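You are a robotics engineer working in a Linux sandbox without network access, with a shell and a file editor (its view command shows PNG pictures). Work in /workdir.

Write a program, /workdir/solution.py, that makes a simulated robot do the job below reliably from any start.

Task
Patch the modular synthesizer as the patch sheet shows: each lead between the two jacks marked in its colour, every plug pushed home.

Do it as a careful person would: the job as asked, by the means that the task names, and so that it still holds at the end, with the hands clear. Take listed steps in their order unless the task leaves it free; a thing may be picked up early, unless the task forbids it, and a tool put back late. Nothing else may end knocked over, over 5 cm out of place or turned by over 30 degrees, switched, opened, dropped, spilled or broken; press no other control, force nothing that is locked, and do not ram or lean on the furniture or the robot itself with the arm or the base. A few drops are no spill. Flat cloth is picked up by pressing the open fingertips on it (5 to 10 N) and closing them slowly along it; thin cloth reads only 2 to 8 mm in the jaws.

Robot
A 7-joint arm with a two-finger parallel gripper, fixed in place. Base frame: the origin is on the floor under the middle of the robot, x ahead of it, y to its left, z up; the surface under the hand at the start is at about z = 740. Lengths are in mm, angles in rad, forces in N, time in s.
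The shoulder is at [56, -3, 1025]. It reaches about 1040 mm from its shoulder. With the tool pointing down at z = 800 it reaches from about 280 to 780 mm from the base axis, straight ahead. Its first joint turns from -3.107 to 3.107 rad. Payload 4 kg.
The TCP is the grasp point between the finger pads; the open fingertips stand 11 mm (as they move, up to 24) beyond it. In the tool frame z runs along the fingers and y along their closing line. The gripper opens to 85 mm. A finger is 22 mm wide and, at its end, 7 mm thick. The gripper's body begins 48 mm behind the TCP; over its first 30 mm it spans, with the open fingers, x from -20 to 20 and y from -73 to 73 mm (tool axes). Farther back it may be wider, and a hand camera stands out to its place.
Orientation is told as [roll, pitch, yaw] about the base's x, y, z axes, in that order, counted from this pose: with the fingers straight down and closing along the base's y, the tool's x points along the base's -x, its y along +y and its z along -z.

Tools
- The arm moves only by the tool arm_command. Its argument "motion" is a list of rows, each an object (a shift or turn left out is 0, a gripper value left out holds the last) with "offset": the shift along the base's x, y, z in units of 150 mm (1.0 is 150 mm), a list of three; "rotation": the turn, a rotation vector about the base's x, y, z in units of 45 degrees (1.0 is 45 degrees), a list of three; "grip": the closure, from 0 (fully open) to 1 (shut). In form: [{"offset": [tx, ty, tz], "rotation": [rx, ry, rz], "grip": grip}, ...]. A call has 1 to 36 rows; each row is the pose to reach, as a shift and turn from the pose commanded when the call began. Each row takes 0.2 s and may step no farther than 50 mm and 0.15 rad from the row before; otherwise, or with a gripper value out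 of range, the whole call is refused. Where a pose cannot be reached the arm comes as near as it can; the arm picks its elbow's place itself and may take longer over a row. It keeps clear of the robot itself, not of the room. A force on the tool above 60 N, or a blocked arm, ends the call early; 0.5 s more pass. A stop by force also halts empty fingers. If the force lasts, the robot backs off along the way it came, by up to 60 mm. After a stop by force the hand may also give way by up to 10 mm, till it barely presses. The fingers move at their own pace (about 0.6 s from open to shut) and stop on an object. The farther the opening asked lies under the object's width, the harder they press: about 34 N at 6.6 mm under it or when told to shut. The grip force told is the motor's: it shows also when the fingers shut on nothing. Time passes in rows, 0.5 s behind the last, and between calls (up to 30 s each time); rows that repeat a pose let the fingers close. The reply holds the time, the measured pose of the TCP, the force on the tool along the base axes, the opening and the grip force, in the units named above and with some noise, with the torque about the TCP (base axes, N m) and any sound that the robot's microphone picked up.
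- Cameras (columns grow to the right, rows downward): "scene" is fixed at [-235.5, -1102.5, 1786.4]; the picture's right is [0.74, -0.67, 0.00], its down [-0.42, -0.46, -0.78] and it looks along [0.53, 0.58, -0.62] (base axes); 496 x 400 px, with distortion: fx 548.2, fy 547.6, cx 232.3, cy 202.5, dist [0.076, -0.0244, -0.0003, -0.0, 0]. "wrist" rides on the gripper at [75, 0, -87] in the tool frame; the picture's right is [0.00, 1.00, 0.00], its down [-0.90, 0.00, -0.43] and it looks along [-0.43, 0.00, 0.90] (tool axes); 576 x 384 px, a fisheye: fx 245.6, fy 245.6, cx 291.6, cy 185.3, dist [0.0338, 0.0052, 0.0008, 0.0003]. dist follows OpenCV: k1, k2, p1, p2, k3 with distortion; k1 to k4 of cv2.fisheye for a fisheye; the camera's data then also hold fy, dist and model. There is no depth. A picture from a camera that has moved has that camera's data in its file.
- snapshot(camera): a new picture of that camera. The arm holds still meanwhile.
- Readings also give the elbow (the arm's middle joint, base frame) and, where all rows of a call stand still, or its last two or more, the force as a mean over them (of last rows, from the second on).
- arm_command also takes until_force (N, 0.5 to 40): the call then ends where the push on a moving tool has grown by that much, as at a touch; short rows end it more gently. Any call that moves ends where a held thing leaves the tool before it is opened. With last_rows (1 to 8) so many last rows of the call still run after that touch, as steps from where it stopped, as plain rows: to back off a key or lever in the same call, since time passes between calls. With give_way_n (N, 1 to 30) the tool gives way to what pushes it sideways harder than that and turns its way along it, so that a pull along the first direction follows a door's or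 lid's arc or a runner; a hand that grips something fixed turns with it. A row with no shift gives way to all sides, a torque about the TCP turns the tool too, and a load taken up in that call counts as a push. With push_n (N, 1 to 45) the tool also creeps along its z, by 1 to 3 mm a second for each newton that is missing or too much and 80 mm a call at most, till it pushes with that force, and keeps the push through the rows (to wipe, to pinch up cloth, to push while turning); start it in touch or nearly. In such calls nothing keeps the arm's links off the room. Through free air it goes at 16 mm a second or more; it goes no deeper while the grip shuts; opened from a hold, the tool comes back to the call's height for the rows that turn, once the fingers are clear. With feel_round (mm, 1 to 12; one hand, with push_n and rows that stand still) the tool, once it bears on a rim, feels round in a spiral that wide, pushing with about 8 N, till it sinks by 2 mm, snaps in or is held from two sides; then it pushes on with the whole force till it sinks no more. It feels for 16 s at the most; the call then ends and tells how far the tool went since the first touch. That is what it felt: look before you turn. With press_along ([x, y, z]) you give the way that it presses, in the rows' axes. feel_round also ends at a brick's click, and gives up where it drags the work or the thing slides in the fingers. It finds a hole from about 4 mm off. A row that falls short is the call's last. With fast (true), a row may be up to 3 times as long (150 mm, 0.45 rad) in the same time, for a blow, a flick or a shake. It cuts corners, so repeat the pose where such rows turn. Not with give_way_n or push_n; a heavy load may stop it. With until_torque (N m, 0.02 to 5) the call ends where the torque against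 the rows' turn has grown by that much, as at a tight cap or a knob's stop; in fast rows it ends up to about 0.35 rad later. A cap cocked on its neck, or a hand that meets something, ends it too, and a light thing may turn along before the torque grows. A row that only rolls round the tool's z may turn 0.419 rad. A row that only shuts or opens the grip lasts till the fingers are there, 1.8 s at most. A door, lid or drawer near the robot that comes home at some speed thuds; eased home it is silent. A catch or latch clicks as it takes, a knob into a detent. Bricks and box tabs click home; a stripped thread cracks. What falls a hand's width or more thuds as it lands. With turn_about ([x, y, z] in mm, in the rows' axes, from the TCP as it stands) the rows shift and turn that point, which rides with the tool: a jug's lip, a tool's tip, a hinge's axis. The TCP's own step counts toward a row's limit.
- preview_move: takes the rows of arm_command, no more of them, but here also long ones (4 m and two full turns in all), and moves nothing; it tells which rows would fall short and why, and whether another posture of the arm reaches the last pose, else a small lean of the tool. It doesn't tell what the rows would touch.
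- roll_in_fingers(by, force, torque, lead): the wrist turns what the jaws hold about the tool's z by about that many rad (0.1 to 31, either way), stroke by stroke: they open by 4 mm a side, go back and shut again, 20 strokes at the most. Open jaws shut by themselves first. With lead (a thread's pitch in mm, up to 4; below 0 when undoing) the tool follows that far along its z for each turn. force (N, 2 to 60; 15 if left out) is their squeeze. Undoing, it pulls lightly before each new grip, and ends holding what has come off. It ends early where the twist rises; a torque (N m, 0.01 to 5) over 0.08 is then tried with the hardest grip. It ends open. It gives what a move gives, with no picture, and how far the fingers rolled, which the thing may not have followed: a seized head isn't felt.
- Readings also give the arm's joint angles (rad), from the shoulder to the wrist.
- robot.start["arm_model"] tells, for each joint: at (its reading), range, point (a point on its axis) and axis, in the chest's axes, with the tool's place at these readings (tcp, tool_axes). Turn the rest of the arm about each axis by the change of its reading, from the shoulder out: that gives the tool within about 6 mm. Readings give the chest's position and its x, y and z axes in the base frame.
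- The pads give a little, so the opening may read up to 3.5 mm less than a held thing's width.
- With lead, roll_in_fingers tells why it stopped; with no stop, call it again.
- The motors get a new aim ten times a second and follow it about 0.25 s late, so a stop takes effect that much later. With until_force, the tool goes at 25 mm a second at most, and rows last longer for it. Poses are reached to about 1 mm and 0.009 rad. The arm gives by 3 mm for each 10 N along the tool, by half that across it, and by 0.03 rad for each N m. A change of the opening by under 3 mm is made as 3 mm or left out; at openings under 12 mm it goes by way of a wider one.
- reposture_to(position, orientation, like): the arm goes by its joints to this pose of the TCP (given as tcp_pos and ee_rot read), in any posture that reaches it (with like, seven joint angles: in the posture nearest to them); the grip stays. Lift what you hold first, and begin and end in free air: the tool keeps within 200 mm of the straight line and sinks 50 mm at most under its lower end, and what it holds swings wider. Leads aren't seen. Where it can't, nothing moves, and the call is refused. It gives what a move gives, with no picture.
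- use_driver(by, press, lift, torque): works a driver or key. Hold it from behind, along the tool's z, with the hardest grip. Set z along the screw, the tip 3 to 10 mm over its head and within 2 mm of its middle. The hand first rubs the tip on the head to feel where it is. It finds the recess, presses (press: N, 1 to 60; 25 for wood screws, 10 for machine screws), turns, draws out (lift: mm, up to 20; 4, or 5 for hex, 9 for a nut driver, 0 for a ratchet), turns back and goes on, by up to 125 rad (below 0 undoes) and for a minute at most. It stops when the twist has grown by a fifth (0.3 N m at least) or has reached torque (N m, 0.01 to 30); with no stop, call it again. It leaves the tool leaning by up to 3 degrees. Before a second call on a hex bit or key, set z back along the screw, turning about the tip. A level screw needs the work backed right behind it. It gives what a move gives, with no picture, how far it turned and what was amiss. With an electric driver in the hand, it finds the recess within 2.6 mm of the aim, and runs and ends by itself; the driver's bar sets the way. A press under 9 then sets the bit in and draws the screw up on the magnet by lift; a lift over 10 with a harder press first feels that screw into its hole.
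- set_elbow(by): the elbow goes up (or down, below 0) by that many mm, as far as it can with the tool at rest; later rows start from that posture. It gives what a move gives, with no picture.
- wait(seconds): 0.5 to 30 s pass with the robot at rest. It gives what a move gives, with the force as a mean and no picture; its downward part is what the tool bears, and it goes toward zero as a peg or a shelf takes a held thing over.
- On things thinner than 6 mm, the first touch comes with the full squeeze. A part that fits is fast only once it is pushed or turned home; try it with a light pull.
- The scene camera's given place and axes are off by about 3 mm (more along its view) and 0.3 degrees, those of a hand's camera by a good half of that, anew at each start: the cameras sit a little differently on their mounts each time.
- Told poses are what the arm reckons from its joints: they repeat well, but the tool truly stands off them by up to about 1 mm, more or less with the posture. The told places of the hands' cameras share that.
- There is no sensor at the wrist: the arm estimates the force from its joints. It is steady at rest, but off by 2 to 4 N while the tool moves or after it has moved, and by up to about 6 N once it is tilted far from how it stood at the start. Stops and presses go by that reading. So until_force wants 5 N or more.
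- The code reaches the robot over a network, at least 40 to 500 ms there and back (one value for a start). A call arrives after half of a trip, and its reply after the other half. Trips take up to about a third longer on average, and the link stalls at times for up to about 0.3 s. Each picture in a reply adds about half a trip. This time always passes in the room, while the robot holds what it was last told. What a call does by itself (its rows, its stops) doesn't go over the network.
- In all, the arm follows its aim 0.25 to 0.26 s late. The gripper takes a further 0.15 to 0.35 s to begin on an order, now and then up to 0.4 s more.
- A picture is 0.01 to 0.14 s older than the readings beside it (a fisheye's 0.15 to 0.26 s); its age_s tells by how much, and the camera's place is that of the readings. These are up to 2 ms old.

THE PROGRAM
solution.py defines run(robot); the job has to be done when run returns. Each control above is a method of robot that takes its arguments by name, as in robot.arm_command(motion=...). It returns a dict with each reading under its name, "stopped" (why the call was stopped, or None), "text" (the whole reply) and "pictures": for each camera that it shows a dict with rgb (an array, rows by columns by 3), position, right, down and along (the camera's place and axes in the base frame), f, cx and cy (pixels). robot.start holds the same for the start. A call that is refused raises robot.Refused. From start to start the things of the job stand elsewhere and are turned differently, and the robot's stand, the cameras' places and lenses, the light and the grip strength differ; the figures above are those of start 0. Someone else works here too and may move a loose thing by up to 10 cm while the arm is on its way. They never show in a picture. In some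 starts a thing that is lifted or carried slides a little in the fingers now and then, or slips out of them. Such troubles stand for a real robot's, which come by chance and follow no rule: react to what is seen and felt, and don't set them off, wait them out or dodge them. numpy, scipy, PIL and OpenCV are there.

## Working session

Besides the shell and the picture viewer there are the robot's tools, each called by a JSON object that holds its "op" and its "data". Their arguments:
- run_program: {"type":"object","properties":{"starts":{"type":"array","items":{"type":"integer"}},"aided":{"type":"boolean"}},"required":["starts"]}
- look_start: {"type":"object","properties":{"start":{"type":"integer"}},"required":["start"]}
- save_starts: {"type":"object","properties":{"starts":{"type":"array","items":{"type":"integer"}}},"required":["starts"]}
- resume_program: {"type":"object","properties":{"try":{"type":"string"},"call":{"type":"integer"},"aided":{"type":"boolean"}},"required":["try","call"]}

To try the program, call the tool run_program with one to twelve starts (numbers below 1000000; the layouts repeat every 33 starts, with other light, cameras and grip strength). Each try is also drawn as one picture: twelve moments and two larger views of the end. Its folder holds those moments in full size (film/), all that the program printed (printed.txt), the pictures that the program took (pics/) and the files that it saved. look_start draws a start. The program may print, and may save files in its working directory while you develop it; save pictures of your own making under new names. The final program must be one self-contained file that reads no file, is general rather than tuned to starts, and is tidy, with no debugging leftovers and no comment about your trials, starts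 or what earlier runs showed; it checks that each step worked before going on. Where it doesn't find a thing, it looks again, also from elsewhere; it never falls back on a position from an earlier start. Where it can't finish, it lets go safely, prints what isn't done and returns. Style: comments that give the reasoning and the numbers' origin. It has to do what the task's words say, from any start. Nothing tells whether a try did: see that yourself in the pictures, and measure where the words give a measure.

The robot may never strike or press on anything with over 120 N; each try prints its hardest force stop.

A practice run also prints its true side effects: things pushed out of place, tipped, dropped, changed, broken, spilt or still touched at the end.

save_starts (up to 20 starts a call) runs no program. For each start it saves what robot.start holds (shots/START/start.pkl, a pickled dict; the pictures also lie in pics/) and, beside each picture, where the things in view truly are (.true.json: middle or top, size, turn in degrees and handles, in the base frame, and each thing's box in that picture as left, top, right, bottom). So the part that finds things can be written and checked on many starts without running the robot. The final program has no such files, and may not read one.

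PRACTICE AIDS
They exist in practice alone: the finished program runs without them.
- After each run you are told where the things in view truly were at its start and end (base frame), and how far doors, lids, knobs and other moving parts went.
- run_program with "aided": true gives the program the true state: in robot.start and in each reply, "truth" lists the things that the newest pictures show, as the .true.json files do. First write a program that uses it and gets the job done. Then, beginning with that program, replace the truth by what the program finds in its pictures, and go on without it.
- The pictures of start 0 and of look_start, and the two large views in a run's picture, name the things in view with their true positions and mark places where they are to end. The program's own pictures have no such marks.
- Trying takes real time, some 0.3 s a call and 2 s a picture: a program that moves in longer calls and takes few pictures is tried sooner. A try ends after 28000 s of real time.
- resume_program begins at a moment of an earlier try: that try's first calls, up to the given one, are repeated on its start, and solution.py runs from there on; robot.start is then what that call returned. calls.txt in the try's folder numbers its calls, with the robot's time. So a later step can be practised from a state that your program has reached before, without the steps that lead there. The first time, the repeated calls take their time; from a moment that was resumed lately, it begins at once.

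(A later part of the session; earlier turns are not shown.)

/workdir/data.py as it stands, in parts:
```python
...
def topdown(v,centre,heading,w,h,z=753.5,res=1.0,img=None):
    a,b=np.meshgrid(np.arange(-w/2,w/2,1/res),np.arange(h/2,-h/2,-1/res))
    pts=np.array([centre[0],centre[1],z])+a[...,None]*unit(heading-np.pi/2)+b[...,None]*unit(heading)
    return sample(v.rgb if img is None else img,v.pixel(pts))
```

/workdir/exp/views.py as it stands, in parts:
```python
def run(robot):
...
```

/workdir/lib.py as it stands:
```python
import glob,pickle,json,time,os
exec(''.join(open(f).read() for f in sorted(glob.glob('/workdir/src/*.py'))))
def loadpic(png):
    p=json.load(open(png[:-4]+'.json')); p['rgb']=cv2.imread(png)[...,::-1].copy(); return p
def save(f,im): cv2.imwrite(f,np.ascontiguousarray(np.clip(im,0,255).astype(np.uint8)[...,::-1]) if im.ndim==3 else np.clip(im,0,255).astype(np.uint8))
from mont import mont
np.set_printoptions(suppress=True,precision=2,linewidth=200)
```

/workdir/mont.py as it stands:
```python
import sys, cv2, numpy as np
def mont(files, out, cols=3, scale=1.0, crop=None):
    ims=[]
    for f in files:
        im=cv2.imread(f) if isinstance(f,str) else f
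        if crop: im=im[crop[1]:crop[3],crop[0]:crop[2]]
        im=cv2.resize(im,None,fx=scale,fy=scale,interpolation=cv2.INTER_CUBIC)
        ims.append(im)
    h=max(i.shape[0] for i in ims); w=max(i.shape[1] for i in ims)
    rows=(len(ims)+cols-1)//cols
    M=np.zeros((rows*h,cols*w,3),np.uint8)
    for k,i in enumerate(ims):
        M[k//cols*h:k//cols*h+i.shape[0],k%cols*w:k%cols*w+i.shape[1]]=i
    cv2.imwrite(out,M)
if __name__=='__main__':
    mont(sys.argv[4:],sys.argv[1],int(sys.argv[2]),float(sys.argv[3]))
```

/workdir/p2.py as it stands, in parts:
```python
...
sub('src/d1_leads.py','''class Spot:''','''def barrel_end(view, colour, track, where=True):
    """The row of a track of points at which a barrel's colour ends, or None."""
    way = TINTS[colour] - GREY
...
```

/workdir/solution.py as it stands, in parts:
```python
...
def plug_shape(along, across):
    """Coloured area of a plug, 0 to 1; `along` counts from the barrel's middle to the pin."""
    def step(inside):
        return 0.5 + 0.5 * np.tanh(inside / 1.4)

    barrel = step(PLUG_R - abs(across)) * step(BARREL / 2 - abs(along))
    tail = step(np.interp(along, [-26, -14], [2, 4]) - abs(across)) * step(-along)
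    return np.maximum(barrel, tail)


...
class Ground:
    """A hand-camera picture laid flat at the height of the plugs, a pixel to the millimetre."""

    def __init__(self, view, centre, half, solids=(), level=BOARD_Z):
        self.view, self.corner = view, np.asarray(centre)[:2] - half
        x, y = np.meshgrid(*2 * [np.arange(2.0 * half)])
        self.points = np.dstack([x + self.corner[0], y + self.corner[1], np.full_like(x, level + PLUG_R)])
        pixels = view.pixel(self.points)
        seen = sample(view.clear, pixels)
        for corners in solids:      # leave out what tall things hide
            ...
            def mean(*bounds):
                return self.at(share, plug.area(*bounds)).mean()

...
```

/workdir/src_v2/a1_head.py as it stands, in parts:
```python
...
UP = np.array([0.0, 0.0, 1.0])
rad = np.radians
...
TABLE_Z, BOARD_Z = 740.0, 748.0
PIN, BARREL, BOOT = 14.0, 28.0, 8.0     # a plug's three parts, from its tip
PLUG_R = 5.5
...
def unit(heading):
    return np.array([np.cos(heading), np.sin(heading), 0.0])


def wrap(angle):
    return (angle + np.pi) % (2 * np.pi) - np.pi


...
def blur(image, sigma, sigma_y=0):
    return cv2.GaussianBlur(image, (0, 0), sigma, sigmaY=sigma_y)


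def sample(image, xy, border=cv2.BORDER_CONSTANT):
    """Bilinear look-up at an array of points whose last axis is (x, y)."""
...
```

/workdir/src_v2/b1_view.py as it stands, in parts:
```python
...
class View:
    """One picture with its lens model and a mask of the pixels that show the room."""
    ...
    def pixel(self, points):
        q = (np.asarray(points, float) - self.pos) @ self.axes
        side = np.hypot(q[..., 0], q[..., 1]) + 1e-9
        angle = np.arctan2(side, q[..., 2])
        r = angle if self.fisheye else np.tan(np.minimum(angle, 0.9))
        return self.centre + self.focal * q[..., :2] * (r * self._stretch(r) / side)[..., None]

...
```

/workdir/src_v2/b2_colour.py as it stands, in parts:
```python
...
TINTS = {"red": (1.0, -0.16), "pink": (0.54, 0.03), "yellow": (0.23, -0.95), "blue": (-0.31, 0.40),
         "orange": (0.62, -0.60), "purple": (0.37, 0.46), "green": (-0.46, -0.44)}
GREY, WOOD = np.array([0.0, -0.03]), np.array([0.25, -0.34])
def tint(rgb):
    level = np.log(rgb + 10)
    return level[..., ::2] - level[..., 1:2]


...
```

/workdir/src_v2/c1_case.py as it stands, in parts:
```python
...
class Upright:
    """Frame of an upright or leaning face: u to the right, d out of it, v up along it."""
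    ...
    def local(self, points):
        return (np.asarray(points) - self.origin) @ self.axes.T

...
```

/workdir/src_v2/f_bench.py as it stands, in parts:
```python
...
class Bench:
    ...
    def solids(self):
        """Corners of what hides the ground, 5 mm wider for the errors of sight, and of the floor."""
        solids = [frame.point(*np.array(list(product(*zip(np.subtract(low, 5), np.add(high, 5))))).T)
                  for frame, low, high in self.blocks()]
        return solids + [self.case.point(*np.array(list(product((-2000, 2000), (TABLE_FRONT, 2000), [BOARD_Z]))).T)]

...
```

View /workdir/v/a.png

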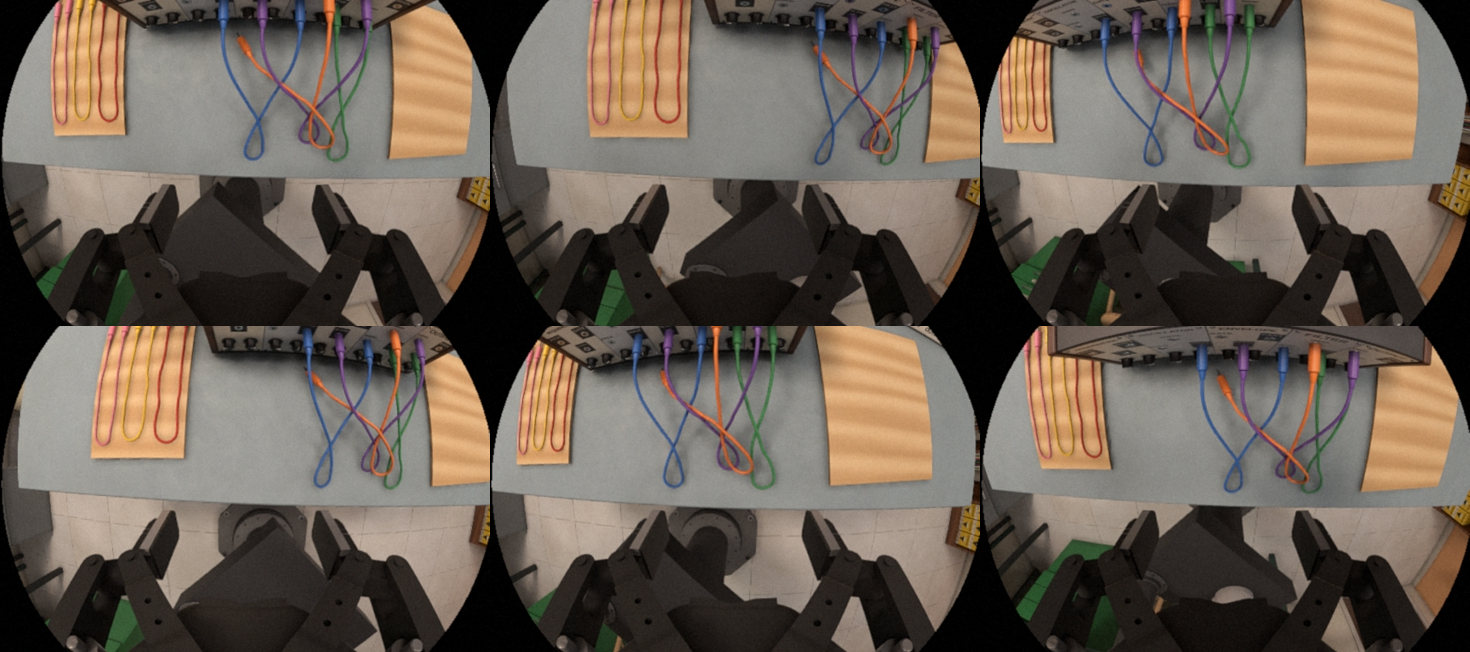

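```bash
cd /workdir && cat > src/d1_leads.py <<'EOF'
# ---- Finding plugs and cables -------------------------------------------------
MAP_Z = BOARD_Z + PLUG_R        # the height of a plug that lies on its board


def plug_shape(along, across):
    """Coloured area of a plug, 0 to 1; `along` counts from the barrel's middle to the pin."""
    def step(inside):
        return 0.5 + 0.5 * np.tanh(inside / 1.4)

    barrel = step(PLUG_R - abs(across)) * step(BARREL / 2 - abs(along))
    tail = step(np.interp(along, [-26, -14], [2, 4]) - abs(across)) * step(-along)
    return np.maximum(barrel, tail)


def barrel_end(view, colour, track, where=True):
    """The row of a track of points at which a barrel's colour ends, or None."""
    way = TINTS[colour] - GREY
    share = ((tint(sample(view.rgb, view.pixel(track))) - GREY) @ way).mean(1) / (way @ way)
    fall = -np.gradient(blur(share[None], 3)[0]) * where
    return fall.argmax() if fall.max() > 0.02 else None


def mesh(back, front, right, left):
    """(along, across) of a rectangle's points, a millimetre apart."""
    return np.meshgrid(np.arange(back, front + 0.5), np.arange(right, left + 0.5))


class Spot:
    """A barrel's middle with the way of its pin, or a point of a cable with the way to its plug.

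    `pitch` counts downward."""

    def __init__(self, middle, heading, pitch=0.0):
        self.middle, self.heading, self.pitch = np.array(middle, float), heading, pitch
        self.axis = np.cos(pitch) * unit(heading) - np.sin(pitch) * UP

    def point(self, along, across=0.0, sight=-UP):
        """Across is to the left, and square to the line of `sight`."""
        along, across = np.broadcast_arrays(along, across)
        left = np.cross(self.axis, sight)
        return self.middle + along[..., None] * self.axis + across[..., None] * left / np.linalg.norm(left)

    def shifted(self, along):
        return Spot(self.point(along), self.heading, self.pitch)

    def distance(self, point):
        return np.linalg.norm((self.middle - point)[:2])


class Ground:
    """A hand-camera picture laid flat at the height of the plugs, a pixel to the millimetre."""

    def __init__(self, view, centre, half, solids):
        self.eye, self.corner = view.pos, np.asarray(centre)[:2] - half
        x, y = np.meshgrid(*2 * [np.arange(2.0 * half)])
        pixels = view.pixel(np.dstack([x + self.corner[0], y + self.corner[1], np.full_like(x, MAP_Z)]))
        seen = sample(view.clear, pixels)
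        self.seen = seen.astype(np.float32)
        for corners in solids:      # where the sight ends on something else than the table
            cv2.fillConvexPoly(seen, cv2.convexHull(self.index(corners).round().astype(np.int32)), 0)
        table = seen > 0
        self.rgb = sample(blur(view.rgb, 0.7), pixels)
        tints = tint(self.rgb)
        greyish = table & (np.linalg.norm(tints - GREY, axis=2) < 0.14)
        if greyish.sum() > 2000:    # the table gives the white balance
            tints -= np.median(tints[greyish], 0) - GREY

        # Leads are thin, so a wide median gives the surface under them. Off the table,
        # that surface continues its surroundings, and fades to the panel's grey.
        weight = table.astype(np.float32)
        around = (blur(tints * weight[..., None], 6) + 1e-4 * GREY) / (blur(weight, 6)[..., None] + 1e-4)
        filled = np.clip(128.5 + 100 * np.where(table[..., None], tints, around), 0, 255).astype(np.uint8)
        surface = np.dstack([cv2.medianBlur(filled[..., i].copy(), 31) for i in (0, 1)]).astype(np.float32) / 100 - 1.28

        # Each pixel is that surface blended with one other thing: a lead in its full
        # colour, a lead paled by gloss, or plain table or wood.
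        excess = tints - surface

        def length(vectors):
            return np.hypot(vectors[..., 0], vectors[..., 1])

        def misfit(target, most):
            way = np.float32(target) - surface
            share = np.clip(np.einsum("ijk,ijk->ij", excess, way) / (length(way) ** 2 + 1e-6), 0, most)
            return length(excess - share[..., None] * way)

        misfits = {colour: np.minimum(misfit(full, 1.6), misfit(GREY + 0.72 * (full - GREY), 1.2) + 0.02)
                   for colour, full in TINTS.items()}
        least = np.min([*misfits.values(), misfit(GREY, 1.15), misfit(WOOD, 1.15)], 0)
        strength = self.seen * length(excess)
        self.share = {colour: np.minimum(strength / (length(np.float32(full) - surface) + 0.01), 1)
                      * np.exp(-((misfits[colour] - least) / 0.05) ** 2) for colour, full in TINTS.items()}

        # Boards are convex, so the hull of their wood also covers leads and glare on them.
        woody = (blur(tints, 1) - GREY) @ (WOOD - GREY) > 0.35 * np.sum((WOOD - GREY) ** 2)
        wood = (woody & table & (np.max(list(self.share.values()), 0) < 0.55)).astype(np.uint8)
        for step, size in ((cv2.MORPH_OPEN, 7), (cv2.MORPH_CLOSE, 17)):
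            wood = cv2.morphologyEx(wood, step, disc(size))
        self.board = np.zeros_like(weight)
        for outline in cv2.findContours(wood, cv2.RETR_EXTERNAL, cv2.CHAIN_APPROX_SIMPLE)[0]:
            if cv2.contourArea(outline) > 1500:
                cv2.fillConvexPoly(self.board, cv2.convexHull(outline), 1)

    def index(self, points):
        """Where the lines of sight through these points meet the map."""
        sight = np.asarray(points) - self.eye
        scale = (MAP_Z - self.eye[2]) / np.minimum(sight[..., 2:], -15)
        return self.eye[:2] - self.corner + scale * sight[..., :2]

    def at(self, layer, points):
        return sample(layer, self.index(points))


class Sight:
    """The leads in space, from the maps of one or more pictures."""

    def __init__(self, grounds):
        self.grounds = grounds

    def shares(self, colour, points):
        return np.array([ground.at(ground.share[colour], points) for ground in self.grounds])

    def patches(self, layers, plug, along, across):
        """Each picture's layer round a plug, as if seen square on."""
        return np.array([ground.at(layer, plug.point(along, across, plug.middle - ground.eye))
                         for ground, layer in zip(self.grounds, layers)])

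    def plugs(self, colour, centre, half, heights):
        """The plugs of this colour within a box, the best match first."""
        # Gloss pales the top of a barrel; closing fills that in from its flanks.
        layers = [cv2.morphologyEx(ground.share[colour], cv2.MORPH_CLOSE, disc(CLOSE)) for ground in self.grounds]
        steps = np.arange(-half, half, 2.0)
        box = np.stack(np.meshgrid(centre[0] + steps, centre[1] + steps, heights), -1)
        blobs = np.mean([ground.at(blur(layer, 3.5) - blur(layer, 9), box)
                         for ground, layer in zip(self.grounds, layers)], 0)
        best = blobs.max(2)
        rows, cols = np.nonzero((best == cv2.dilate(best, np.ones((9, 9)))) & (best > 0.05))
        peaks = sorted(zip(rows, cols), key=lambda peak: -best[peak])[:14]
        fits = [self._fit(layers, box[peak][blobs[peak].argmax()]) for peak in peaks]
        self.notes = []
        found = []
        for match, plug in sorted(fits, key=lambda fit: -fit[0]):
            def fused(*bounds):
                return self.patches(layers, plug, *mesh(*bounds)).mean(0)

            core = fused(-11, 11, -3, 3).mean()
            flanks = min(fused(start, start + 7, -4.5, 4.5)[[0, 1, 2, -3, -2, -1]].mean() for start in (-11, -4, 4))
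            turn = np.linspace(-2, 2, 25)
            ring = self.patches(layers, plug, 14 + 11 * np.cos(turn), 11 * np.sin(turn)).min(0).max()
            ahead = np.median(fused(18, 27, -4, 4).max(0))
            tail = np.median(fused(-30, -22, -5, 5).max(0))
            self.notes.append((match, core, flanks / core, ring / core, ahead / core, tail / core, plug))
        return found

    def _fit(self, layers, near, pitch=0.0):
        along, across = mesh(-28, 24, -10, 10)
        shape = plug_shape(along, across).astype(np.float32)
        best, plug = -2.0, None
        for heading in rad(np.arange(0, 360, 12)):
            guess = Spot(near, heading, pitch)
            patch = self.patches(layers, guess, *mesh(-40, 36, -13, 13)).mean(0)
            _, score, _, (col, row) = cv2.minMaxLoc(cv2.matchTemplate(patch, shape, cv2.TM_CCOEFF_NORMED))
            if score > best:
                best, plug = score, Spot(guess.point(col - 12.0, row - 3.0), heading, pitch)
        shape = shape.ravel() - shape.mean()
        shape /= np.linalg.norm(shape)

        def moved(p):
            return Spot(plug.middle + p[:3], wrap(plug.heading + p[3] / 15), plug.pitch + p[4] / 15)

        def misfit(p):
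            patches = self.patches(layers, moved(p), along, across).reshape(len(layers), -1)
            patches -= patches.mean(1, keepdims=True)
            patches /= np.linalg.norm(patches, axis=1, keepdims=True) + 0.3
            return np.append(patches - shape, 0.004 * p[[2, 4]])

        def slopes(p):
            return np.column_stack([misfit(p + h) - misfit(p - h) for h in 0.5 * np.eye(5)])

        result = least_squares(misfit, np.zeros(5), slopes, max_nfev=10, xtol=1e-2)
        return 1 - result.cost / len(layers), moved(result.x)


CLOSE = 7
EOF
cat >> src/a1_head.py <<'EOF'
def disc(size):
    return cv2.getStructuringElement(cv2.MORPH_ELLIPSE, (size, size))


EOF
cat > mv.py <<'EOF'
from lib import *
BGR={'red':(0,0,255),'pink':(200,150,255),'yellow':(0,220,220),'orange':(0,128,255),'green':(0,200,0),'blue':(255,80,0),'purple':(200,0,160)}
def paint(g,only=None):
    im=np.zeros(g.rgb.shape,np.float32)+60*g.board[...,None]+20*g.seen[...,None]
    for c in BGR:
        if only in (None,c): im+=(g.share[c]*np.where(g.share[c]>.6,1,.5))[...,None]*np.array(BGR[c])
    return im.clip(0,255).astype(np.uint8)
SETS={ # name: run, first index, case, target, colours, plugged
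 'near':('017_start64',0,(464.5,-213.0,-1.78),(72,60),['green'],{6:'green'}),
 'board64':('017_start64',7,(464.5,-213.0,-1.78),(330,-60),['blue','purple','orange'],{6:'green'}),
 'pitch':('018_start45',0,(293.4,-393.2,-41.62),(182,149),['purple'],{6:'green',4:'green',2:'blue',-2:'blue',5:'purple'}),
 'board45':('018_start45',7,(293.4,-393.2,-41.62),(410,-50),['orange'],{}),
 'thicket':('019_start102',0,(392.9,363.4,47.19),(-15,90),['orange'],{6:'green',4:'green',2:'blue',-2:'blue',5:'purple',0:'purple',3:'orange'}),
 'bright':('020_start35',0,(513.1,-421.4,-45.65),(400,-50),['orange'],{}),
 'left35':('020_start35',7,(513.1,-421.4,-45.65),(-290,-50),['red','yellow','pink'],{}),
 'arch35':('020_start35',14,(513.1,-421.4,-45.65),(40,110),['green','blue','purple'],{6:'green',4:'green',2:'blue',-2:'blue',5:'purple',0:'purple'}),
}
def load(name):
    run,i,(x,y,h),t,cols,pl=SETS[name]
    fs=sorted(glob.glob(f'runs/{run}/pics/*_wrist.png'))
    n={'017':14,'018':14,'019':6,'020':21}[run[:3]]
    fs=fs[-n:][i:i+7]
    if n==6: fs=fs[:3]+[fs[0]]+fs[3:]
    b=Bench(); b.case=Upright(x,y,rad(h)); b.plugged=pl
    return [View(loadpic(f)) for f in fs],b,b.case.point(*t,0),cols
EOF
cat > t4.py <<'EOF'
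from mv import *
import sys
for name in sys.argv[1:] or SETS:
    V,b,P,cols=load(name)
    t=time.time(); G=[Ground(v,P-30*b.case.inward,270,b.solids()) for v in V]; t=(time.time()-t)/7
    print('==',name,'%.2f'%t)
    for c in cols:
      for sub in ((4,5,6),(0,1,2),(1,2,6)):
        S=Sight([G[i] for i in sub]); t=time.time()
        S.plugs(c,P,200,np.arange(744,790,3.)); t=time.time()-t
        print(c,sub,'%.1fs'%t,' | '.join('%s %s h%.0f p%.1f'%(np.round(m[:6],2),b.case.local(m[6].middle).round(1),np.degrees(wrap(m[6].heading-b.case.heading)),np.degrees(m[6].pitch)) for m in S.notes[:3] if m[0]>.6))
EOF
python3 t4.py 2>&1 | sed 's/  */ /g; s/\[ /[/g; s/ \]/]/g; s/\b0\./\./g'
```

```text
== near .57
green (4, 5, 6) 2.8s [.99 .89 .92 .04 .03 .8] [78.5 31.3 744.3] h11 p-2.9 | [.99 .89 .92 .04 .03 .8] [78.5 31.4 744.3] h11 p-2.9 | [.7 .45 .5 .88 .04 1.58] [180.9 190.3 750.9] h-154 p13.3
green (0, 1, 2) 1.8s [.99 .86 .9 .05 .01 .87] [78.4 31.6 744.1] h11 p-.9 | [.99 .86 .9 .05 .01 .87] [78.4 31.6 744.1] h11 p-.9 | [.71 .4 .56 1.23 .05 1.46] [159. 207.4 741.8] h-130 p-2.2
green (1, 2, 6) 2.3s [.98 .86 .9 .04 . .85] [78.5 31.9 744.1] h11 p-1.2 | [.71 .39 .54 1.07 .05 1.48] [158.7 206.9 742.3] h-130 p-4.0 | [.71 .43 .49 .71 .05 1.57] [180.3 189.1 751.4] h-153 p12.8
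== board64 .57
blue (4, 5, 6) 2.5s [.98 .86 .86 .04 .16 .75] [325.4 -59.4 752.1] h-3 p-1.7 | [.98 .86 .86 .04 .16 .75] [325.4 -59.4 752.2] h-3 p-1.8 | [.98 .85 .85 .04 .15 .75] [295.4 -60.2 752.5] h-3 p-1.6
blue (0, 1, 2) 2.7s [.99 .84 .88 .04 .16 .8] [325.2 -59.2 752.] h-3 p-.9 | [.99 .84 .88 .04 .15 .8] [325.2 -59.2 752.] h-3 p-.7 | [.99 .83 .88 .05 .14 .83] [295.3 -60. 752.1] h-3 p-.5
blue (1, 2, 6) 2.3s [.99 .86 .88 .13 .23 .77] [325.2 -59.2 752.1] h-3 p-1.2 | [.99 .86 .88 .13 .23 .77] [325.2 -59.2 752.1] h-3 p-1.2 | [.99 .84 .87 .06 .23 .8] [295.3 -60. 752.2] h-3 p-.9
purple (4, 5, 6) 2.3s [.99 .9 .87 .07 .12 .75] [383.4 -56.2 751.6] h-3 p-2.0 | [.99 .9 .87 .07 .12 .75] [383.4 -56.2 751.6] h-3 p-2.0 | [.98 .89 .87 .07 .16 .8] [353.3 -57.8 752.] h-3 p-2.1
purple (0, 1, 2) 2.2s [.99 .87 .9 .13 .17 .81] [353.1 -57.6 751.8] h-3 p0.1 | [.99 .87 .9 .13 .17 .81] [353.1 -57.6 751.8] h-3 p0.2 | [.99 .86 .88 .09 .15 .8] [383.1 -55.9 751.6] h-3 p-.8
purple (1, 2, 6) 2.5s [.99 .89 .88 .07 .12 .79] [383.2 -55.8 751.8] h-3 p-1.3 | [.99 .89 .88 .08 .12 .79] [383.2 -55.8 751.8] h-3 p-1.3 | [.99 .88 .89 .13 .14 .81] [353.2 -57.5 751.9] h-3 p-.3
orange (4, 5, 6) 3.4s [.91 .66 .89 .08 .09 1.03] [441. -52.3 749.1] h-2 p-1.5 | [.91 .66 .89 .08 .09 1.03] [441. -52.3 749.] h-2 p-1.5 | [.91 .62 .86 .09 .09 1.03] [410.8 -53.6 749.] h-1 p-1.0
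orange (0, 1, 2) 2.3s [.9 .65 .87 .09 .08 .97] [440.4 -52. 749.6] h-2 p0.8 | [.9 .65 .87 .09 .08 .97] [440.3 -52. 749.7] h-2 p0.6 | [.9 .6 .86 .09 .09 1.08] [410.4 -53.3 749.3] h-2 p1.4
orange (1, 2, 6) 2.3s [.92 .65 .87 .09 .08 1.05] [410.7 -53.3 749.5] h-2 p1.4 | [.92 .65 .88 .09 .08 1.05] [410.6 -53.2 749.6] h-2 p1.2 | [.92 .68 .9 .07 .08 .95] [440.6 -51.9 749.8] h-2 p0.6
== pitch .48
purple (4, 5, 6) 1.8s [.97 .87 .86 .07 .11 .8] [266.6 125.9 757.1] h-78 p1.0 | [.97 .87 .86 .07 .11 .8] [266.6 125.9 757.1] h-78 p1.0 | [.85 .86 .71 .64 .75 .3] [259.7 127.3 757.4] h103 p-9.8
purple (0, 1, 2) 2.3s [.98 .9 .84 .05 .1 .77] [265.6 126.1 760.4] h-78 p3.8 | [.98 .9 .84 .05 .1 .77] [265.6 126.1 760.4] h-78 p3.8 | [.69 .48 .38 .81 1.13 1.45] [194.1 147. 757.4] h-65 p5.8
purple (1, 2, 6) 1.8s [.98 .9 .86 .05 .1 .76] [266. 125.7 759.1] h-78 p2.1 | [.98 .9 .86 .05 .1 .76] [265.9 125.7 759.1] h-78 p2.2 | [.69 .49 .38 .78 1.08 1.4] [193.9 146.8 756.9] h-65 p5.2
== board45 .60
orange (4, 5, 6) 3.8s [.82 .64 .5 .08 .1 .85] [434.6 -47.1 756.3] h1 p-3.0 | [.82 .65 .5 .08 .1 .84] [434.4 -47. 756.7] h2 p-4.1 | [.8 .58 .49 .11 .1 .95] [404.2 -48.9 756.1] h3 p-4.1
orange (0, 1, 2) 3.8s [.8 .63 .5 .12 .13 .91] [434.6 -46.8 755.5] h2 p-4.1 | [.8 .63 .5 .12 .13 .92] [434.5 -46.8 755.8] h3 p-5.0 | [.78 .56 .45 .1 .14 1.06] [404. -48.7 755.9] h4 p-5.1
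orange (1, 2, 6) 2.4s [.82 .66 .49 .12 .12 .86] [434.5 -46.6 755.6] h2 p-3.9 | [.82 .66 .49 .12 .12 .86] [434.5 -46.6 755.6] h2 p-4.0 | [.8 .6 .47 .1 .14 .97] [404.2 -48.5 755.2] h3 p-3.1
== thicket .54
orange (4, 5, 6) 2.1s [.84 .77 .53 .04 .04 .91] [-20.7 44. 757.6] h25 p16.6 | [.72 .66 .38 .63 .89 .83] [-15.4 57.1 761.9] h-158 p-13.5 | [.64 .47 .4 .1 .13 1.51] [95.6 159.5 772.7] h-139 p17.7
orange (0, 1, 2) 2.3s [.73 .59 .62 .04 .04 .8] [-20.7 39.5 744.6] h29 p23.5 | [.71 .55 .78 .04 .04 .84] [-20.9 40.3 748.1] h29 p20.2 | [.67 .36 .96 .12 .04 .92] [93.8 -13.6 764.] h6 p-12.4
orange (1, 2, 6) 3.1s [.71 .57 .64 .05 .06 .87] [-21.2 39.9 745.3] h28 p29.2 | [.69 .55 .79 .05 .04 .84] [-20.7 41.2 748.7] h27 p24.5 | [.62 .42 .43 .65 .08 1.71] [98.5 164.3 769.7] h-144 p18.9
== bright .57
orange (4, 5, 6) 2.6s [.77 .41 .48 .15 .88 1.33] [386.8 77.9 748.5] h175 p3.2 | [.74 .4 .48 .16 .86 1.31] [427.6 79.7 748.5] h-174 p3.3 | [.74 .56 .47 . .04 1.1] [237.7 -160.5 777.9] h-99 p-15.5
orange (0, 1, 2) 2.8s [.83 .82 .47 .04 .04 .88] [237. -160.1 776.9] h-94 p-12.5 | [.73 .42 .42 .13 .8 1.35] [427.8 81.4 748.9] h-174 p0.8 | [.72 .47 .46 .97 1.21 1.28] [387.1 75.1 748.6] h175 p1.2
orange (1, 2, 6) 3.1s [.74 .46 .49 .94 1.13 1.22] [387.1 75.3 748.6] h175 p1.4 | [.73 .42 .41 .1 .83 1.33] [427.9 81.6 749.1] h-175 p0.1 | [.73 .42 .42 .15 .87 1.32] [427.7 80.1 749.6] h-175 p-1.7
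== left35 .53
red (4, 5, 6) 1.9s [.98 .89 .85 .04 .04 .79] [-229.4 -26.2 754.4] h-3 p-1.7 | [.98 .89 .85 .04 .04 .79] [-229.4 -26.2 754.4] h-3 p-1.7 | [.98 .83 .87 .05 .04 .8] [-259.3 -28.2 754.1] h-3 p-.6
red (0, 1, 2) 2.3s [.98 .86 .85 .04 .05 .81] [-228.4 -25.9 751.7] h-3 p-.3 | [.98 .86 .85 .04 .05 .81] [-228.4 -25.9 751.7] h-3 p-.4 | [.98 .78 .88 .05 .06 .9] [-258.4 -27.7 750.7] h-3 p0.6
red (1, 2, 6) 4.0s [.98 .89 .84 .04 .04 .77] [-228.5 -25.6 751.6] h-3 p-.3 | [.97 .83 .87 .05 .05 .82] [-258.6 -27.4 750.7] h-3 p0.5 | [.72 .37 .39 .08 .92 1.48] [-233.9 101.9 748.1] h179 p0.7
yellow (4, 5, 6) 3.2s [.94 .56 .91 .09 .08 1.02] [-317.3 -31. 752.8] h-3 p0.3 | [.94 .56 .91 .09 .08 1.02] [-317.2 -31. 752.9] h-3 p-.0 | [.93 .57 .91 .08 .08 1.17] [-287.3 -29.4 753.] h-3 p-.4
yellow (0, 1, 2) 1.6s [.94 .61 .88 .08 .06 1.1] [-316.9 -30.5 749.7] h-2 p2.0 | [.94 .61 .88 .08 .06 1.1] [-317. -30.5 749.7] h-2 p2.0 | [.93 .61 .87 .08 .05 1.03] [-286.6 -28.9 749.2] h-3 p2.6
yellow (1, 2, 6) 1.9s [.94 .64 .89 .08 .06 1.03] [-317. -30.2 749.7] h-2 p2.5 | [.94 .64 .89 .07 .06 1.03] [-317.1 -30.2 749.6] h-2 p2.8 | [.93 .63 .87 .07 .05 1.08] [-286.8 -28.6 749.2] h-3 p3.2
pink (4, 5, 6) 1.7s [.97 .76 .89 .09 .1 .97] [-344.9 -33.1 754.1] h-3 p-.3 | [.97 .76 .89 .09 .1 .97] [-344.9 -33.1 754.1] h-3 p-.3 | [.94 .69 .85 .1 .11 1.03] [-374.3 -34.8 754.] h-4 p-.0
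pink (0, 1, 2) 2.5s [.91 .72 .77 .09 .1 .97] [-345.8 -32.8 748.4] h-0 p6.5 | [.91 .72 .78 .09 .1 .97] [-345.7 -32.8 748.5] h-0 p6.1 | [.88 .62 .85 .14 .13 1.16] [-375.1 -34.1 749.3] h-2 p2.7
pink (1, 2, 6) 3.4s [.91 .75 .77 .09 .1 .99] [-345.9 -32.4 748.4] h-0 p6.8 | [.91 .75 .78 .09 .1 .99] [-345.8 -32.5 748.5] h-0 p6.7 | [.87 .67 .81 .1 .11 1.06] [-375.3 -33.7 749.3] h-2 p3.0
== arch35 .56
green (4, 5, 6) 2.5s [.72 .46 .46 .82 .04 1.51] [102.4 192.8 747.] h-175 p19.9 | [.67 .41 .49 1.03 .04 1.65] [129.7 189.8 750.6] h-167 p21.1 | [.66 .56 .8 . .59 .94] [124.3 -8.4 749.4] h1 p-6.5
green (0, 1, 2) 1.8s [.73 .63 .86 . .52 .84] [120.4 2.7 761.] h1 p-1.8 | [.71 .45 .46 .65 .04 1.62] [102.1 192. 748.8] h-176 p17.7 | [.71 .45 .43 .68 .05 1.6] [101.6 190.7 749.8] h-178 p16.5
green (1, 2, 6) 1.7s [.72 .63 .86 .02 .52 .83] [120.2 2.4 761.3] h2 p-1.8 | [.72 .44 .47 .61 .05 1.6] [102. 191.6 748.8] h-176 p17.9 | [.71 .44 .44 .59 .05 1.61] [101.5 190.6 749.7] h-178 p16.7
blue (4, 5, 6) 2.5s [.71 .45 .45 .93 .05 1.59] [3.8 187.7 745.9] h180 p21.5 | [.7 .44 .33 1.03 .79 1.36] [15. 109.4 776.6] h145 p16.2 | [.7 .45 .49 1.11 .05 1.51] [-20.8 184.7 749.9] h164 p13.5
blue (0, 1, 2) 2.6s [.72 .44 .34 .41 .82 1.72] [16. 110.1 779.8] h148 p19.9 | [.71 .43 .37 .17 .58 1.76] [17.2 108.9 781.5] h149 p17.7 | [.69 .43 .44 .66 .06 1.74] [4.5 186.2 748.8] h-178 p17.5
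blue (1, 2, 6) 1.9s [.72 .43 .38 .17 .4 1.77] [16.7 109.4 781.2] h149 p17.6 | [.71 .45 .32 1.08 .56 1.44] [14.9 109.7 777.] h144 p19.8 | [.69 .45 .51 .67 .05 1.53] [-20.5 184.5 750.8] h165 p13.4
purple (4, 5, 6) 2.3s [.65 .32 .9 . . .91] [152.3 -24.7 790.6] h-23 p23.2 | [.62 .49 .37 .72 .04 1.43] [39.7 133.7 762.9] h-108 p16.3 | [.61 .32 .83 .08 . 1.07] [12.6 -1.8 766.5] h2 p-6.5
purple (0, 1, 2) 2.4s [.66 .25 .62 . .04 1.3] [134.3 6.8 759.6] h-18 p5.2 | [.64 .44 .41 .09 .05 1.61] [-5. 123.8 784.8] h82 p-26.2 | [.64 .32 .72 .07 .1 .95] [-9.1 5.9 751.] h-1 p14.0
purple (1, 2, 6) 2.4s [.64 .32 .68 . .12 1.05] [82.2 -1.7 760.] h-1 p1.6 | [.63 .43 .44 .11 .05 1.69] [-6.9 122.9 784.6] h81 p-29.0 | [.62 .53 .46 .68 .06 1.45] [33.2 130. 764.5] h-100 p14.0
```

```bash
cd /workdir && cat > t5.py <<'EOF'
from mv import *
from data import topdown
L=[];M=[];N=[]
for name,uv,idx in (('bright',(405,-45),(0,1,2,3,6)),('board45',(420,-45),(0,1)),('board64',(425,-45),(0,))):
    V,b,P,cols=load(name)
    for i in idx:
        v=V[i]; g=Ground(v,P,200,b.solids())
        c=b.case.point(*uv,0)
        im=topdown(v,c,b.case.heading,80,100,res=2)
        L.append(im[...,::-1].astype(np.uint8))
        t=tint(im); M.append(np.dstack([np.clip(-t[...,1]*250,0,255)]*3).astype(np.uint8)); N.append(np.dstack([np.clip(t[...,0]*350,0,255)]*3).astype(np.uint8))
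        if i==0: print(name, im[70,::6].round().astype(int).tolist())
mont(L+M+N,'v/a.png',8,1.1)
EOF
python3 t5.py
```

```text
bright [[254, 224, 164], [253, 219, 161], [255, 216, 158], [254, 212, 153], [255, 205, 149], [251, 189, 133], [252, 179, 120], [247, 155, 93], [255, 199, 142], [255, 219, 166], [249, 189, 133], [247, 186, 130], [252, 193, 136], [255, 202, 147], [255, 207, 150], [255, 204, 148], [240, 193, 151], [255, 239, 212], [252, 212, 159], [255, 216, 159], [254, 220, 161], [255, 226, 166], [252, 223, 174], [192, 181, 168], [192, 191, 186], [200, 200, 195], [207, 206, 200]]
board45 [[255, 207, 145], [254, 206, 144], [255, 206, 143], [255, 199, 137], [255, 191, 130], [250, 177, 118], [236, 162, 106], [231, 156, 100], [229, 116, 58], [254, 148, 85], [255, 191, 133], [255, 192, 133], [249, 175, 114], [251, 180, 122], [255, 188, 129], [255, 186, 126], [245, 174, 116], [234, 162, 107], [235, 133, 77], [250, 133, 73], [255, 182, 123], [255, 212, 156], [254, 205, 146], [255, 210, 150], [249, 210, 164], [180, 160, 142], [180, 166, 154]]
board64 [[185, 136, 201], [191, 143, 153], [226, 173, 126], [230, 179, 126], [228, 177, 127], [222, 174, 124], [222, 164, 114], [226, 125, 65], [254, 169, 100], [255, 194, 130], [250, 171, 109], [241, 181, 125], [244, 190, 135], [252, 198, 141], [251, 196, 139], [240, 187, 129], [228, 164, 111], [234, 127, 66], [255, 171, 103], [255, 189, 127], [249, 184, 121], [255, 207, 151], [231, 204, 165], [180, 178, 166], [175, 178, 172], [185, 186, 182], [188, 190, 181]]
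```

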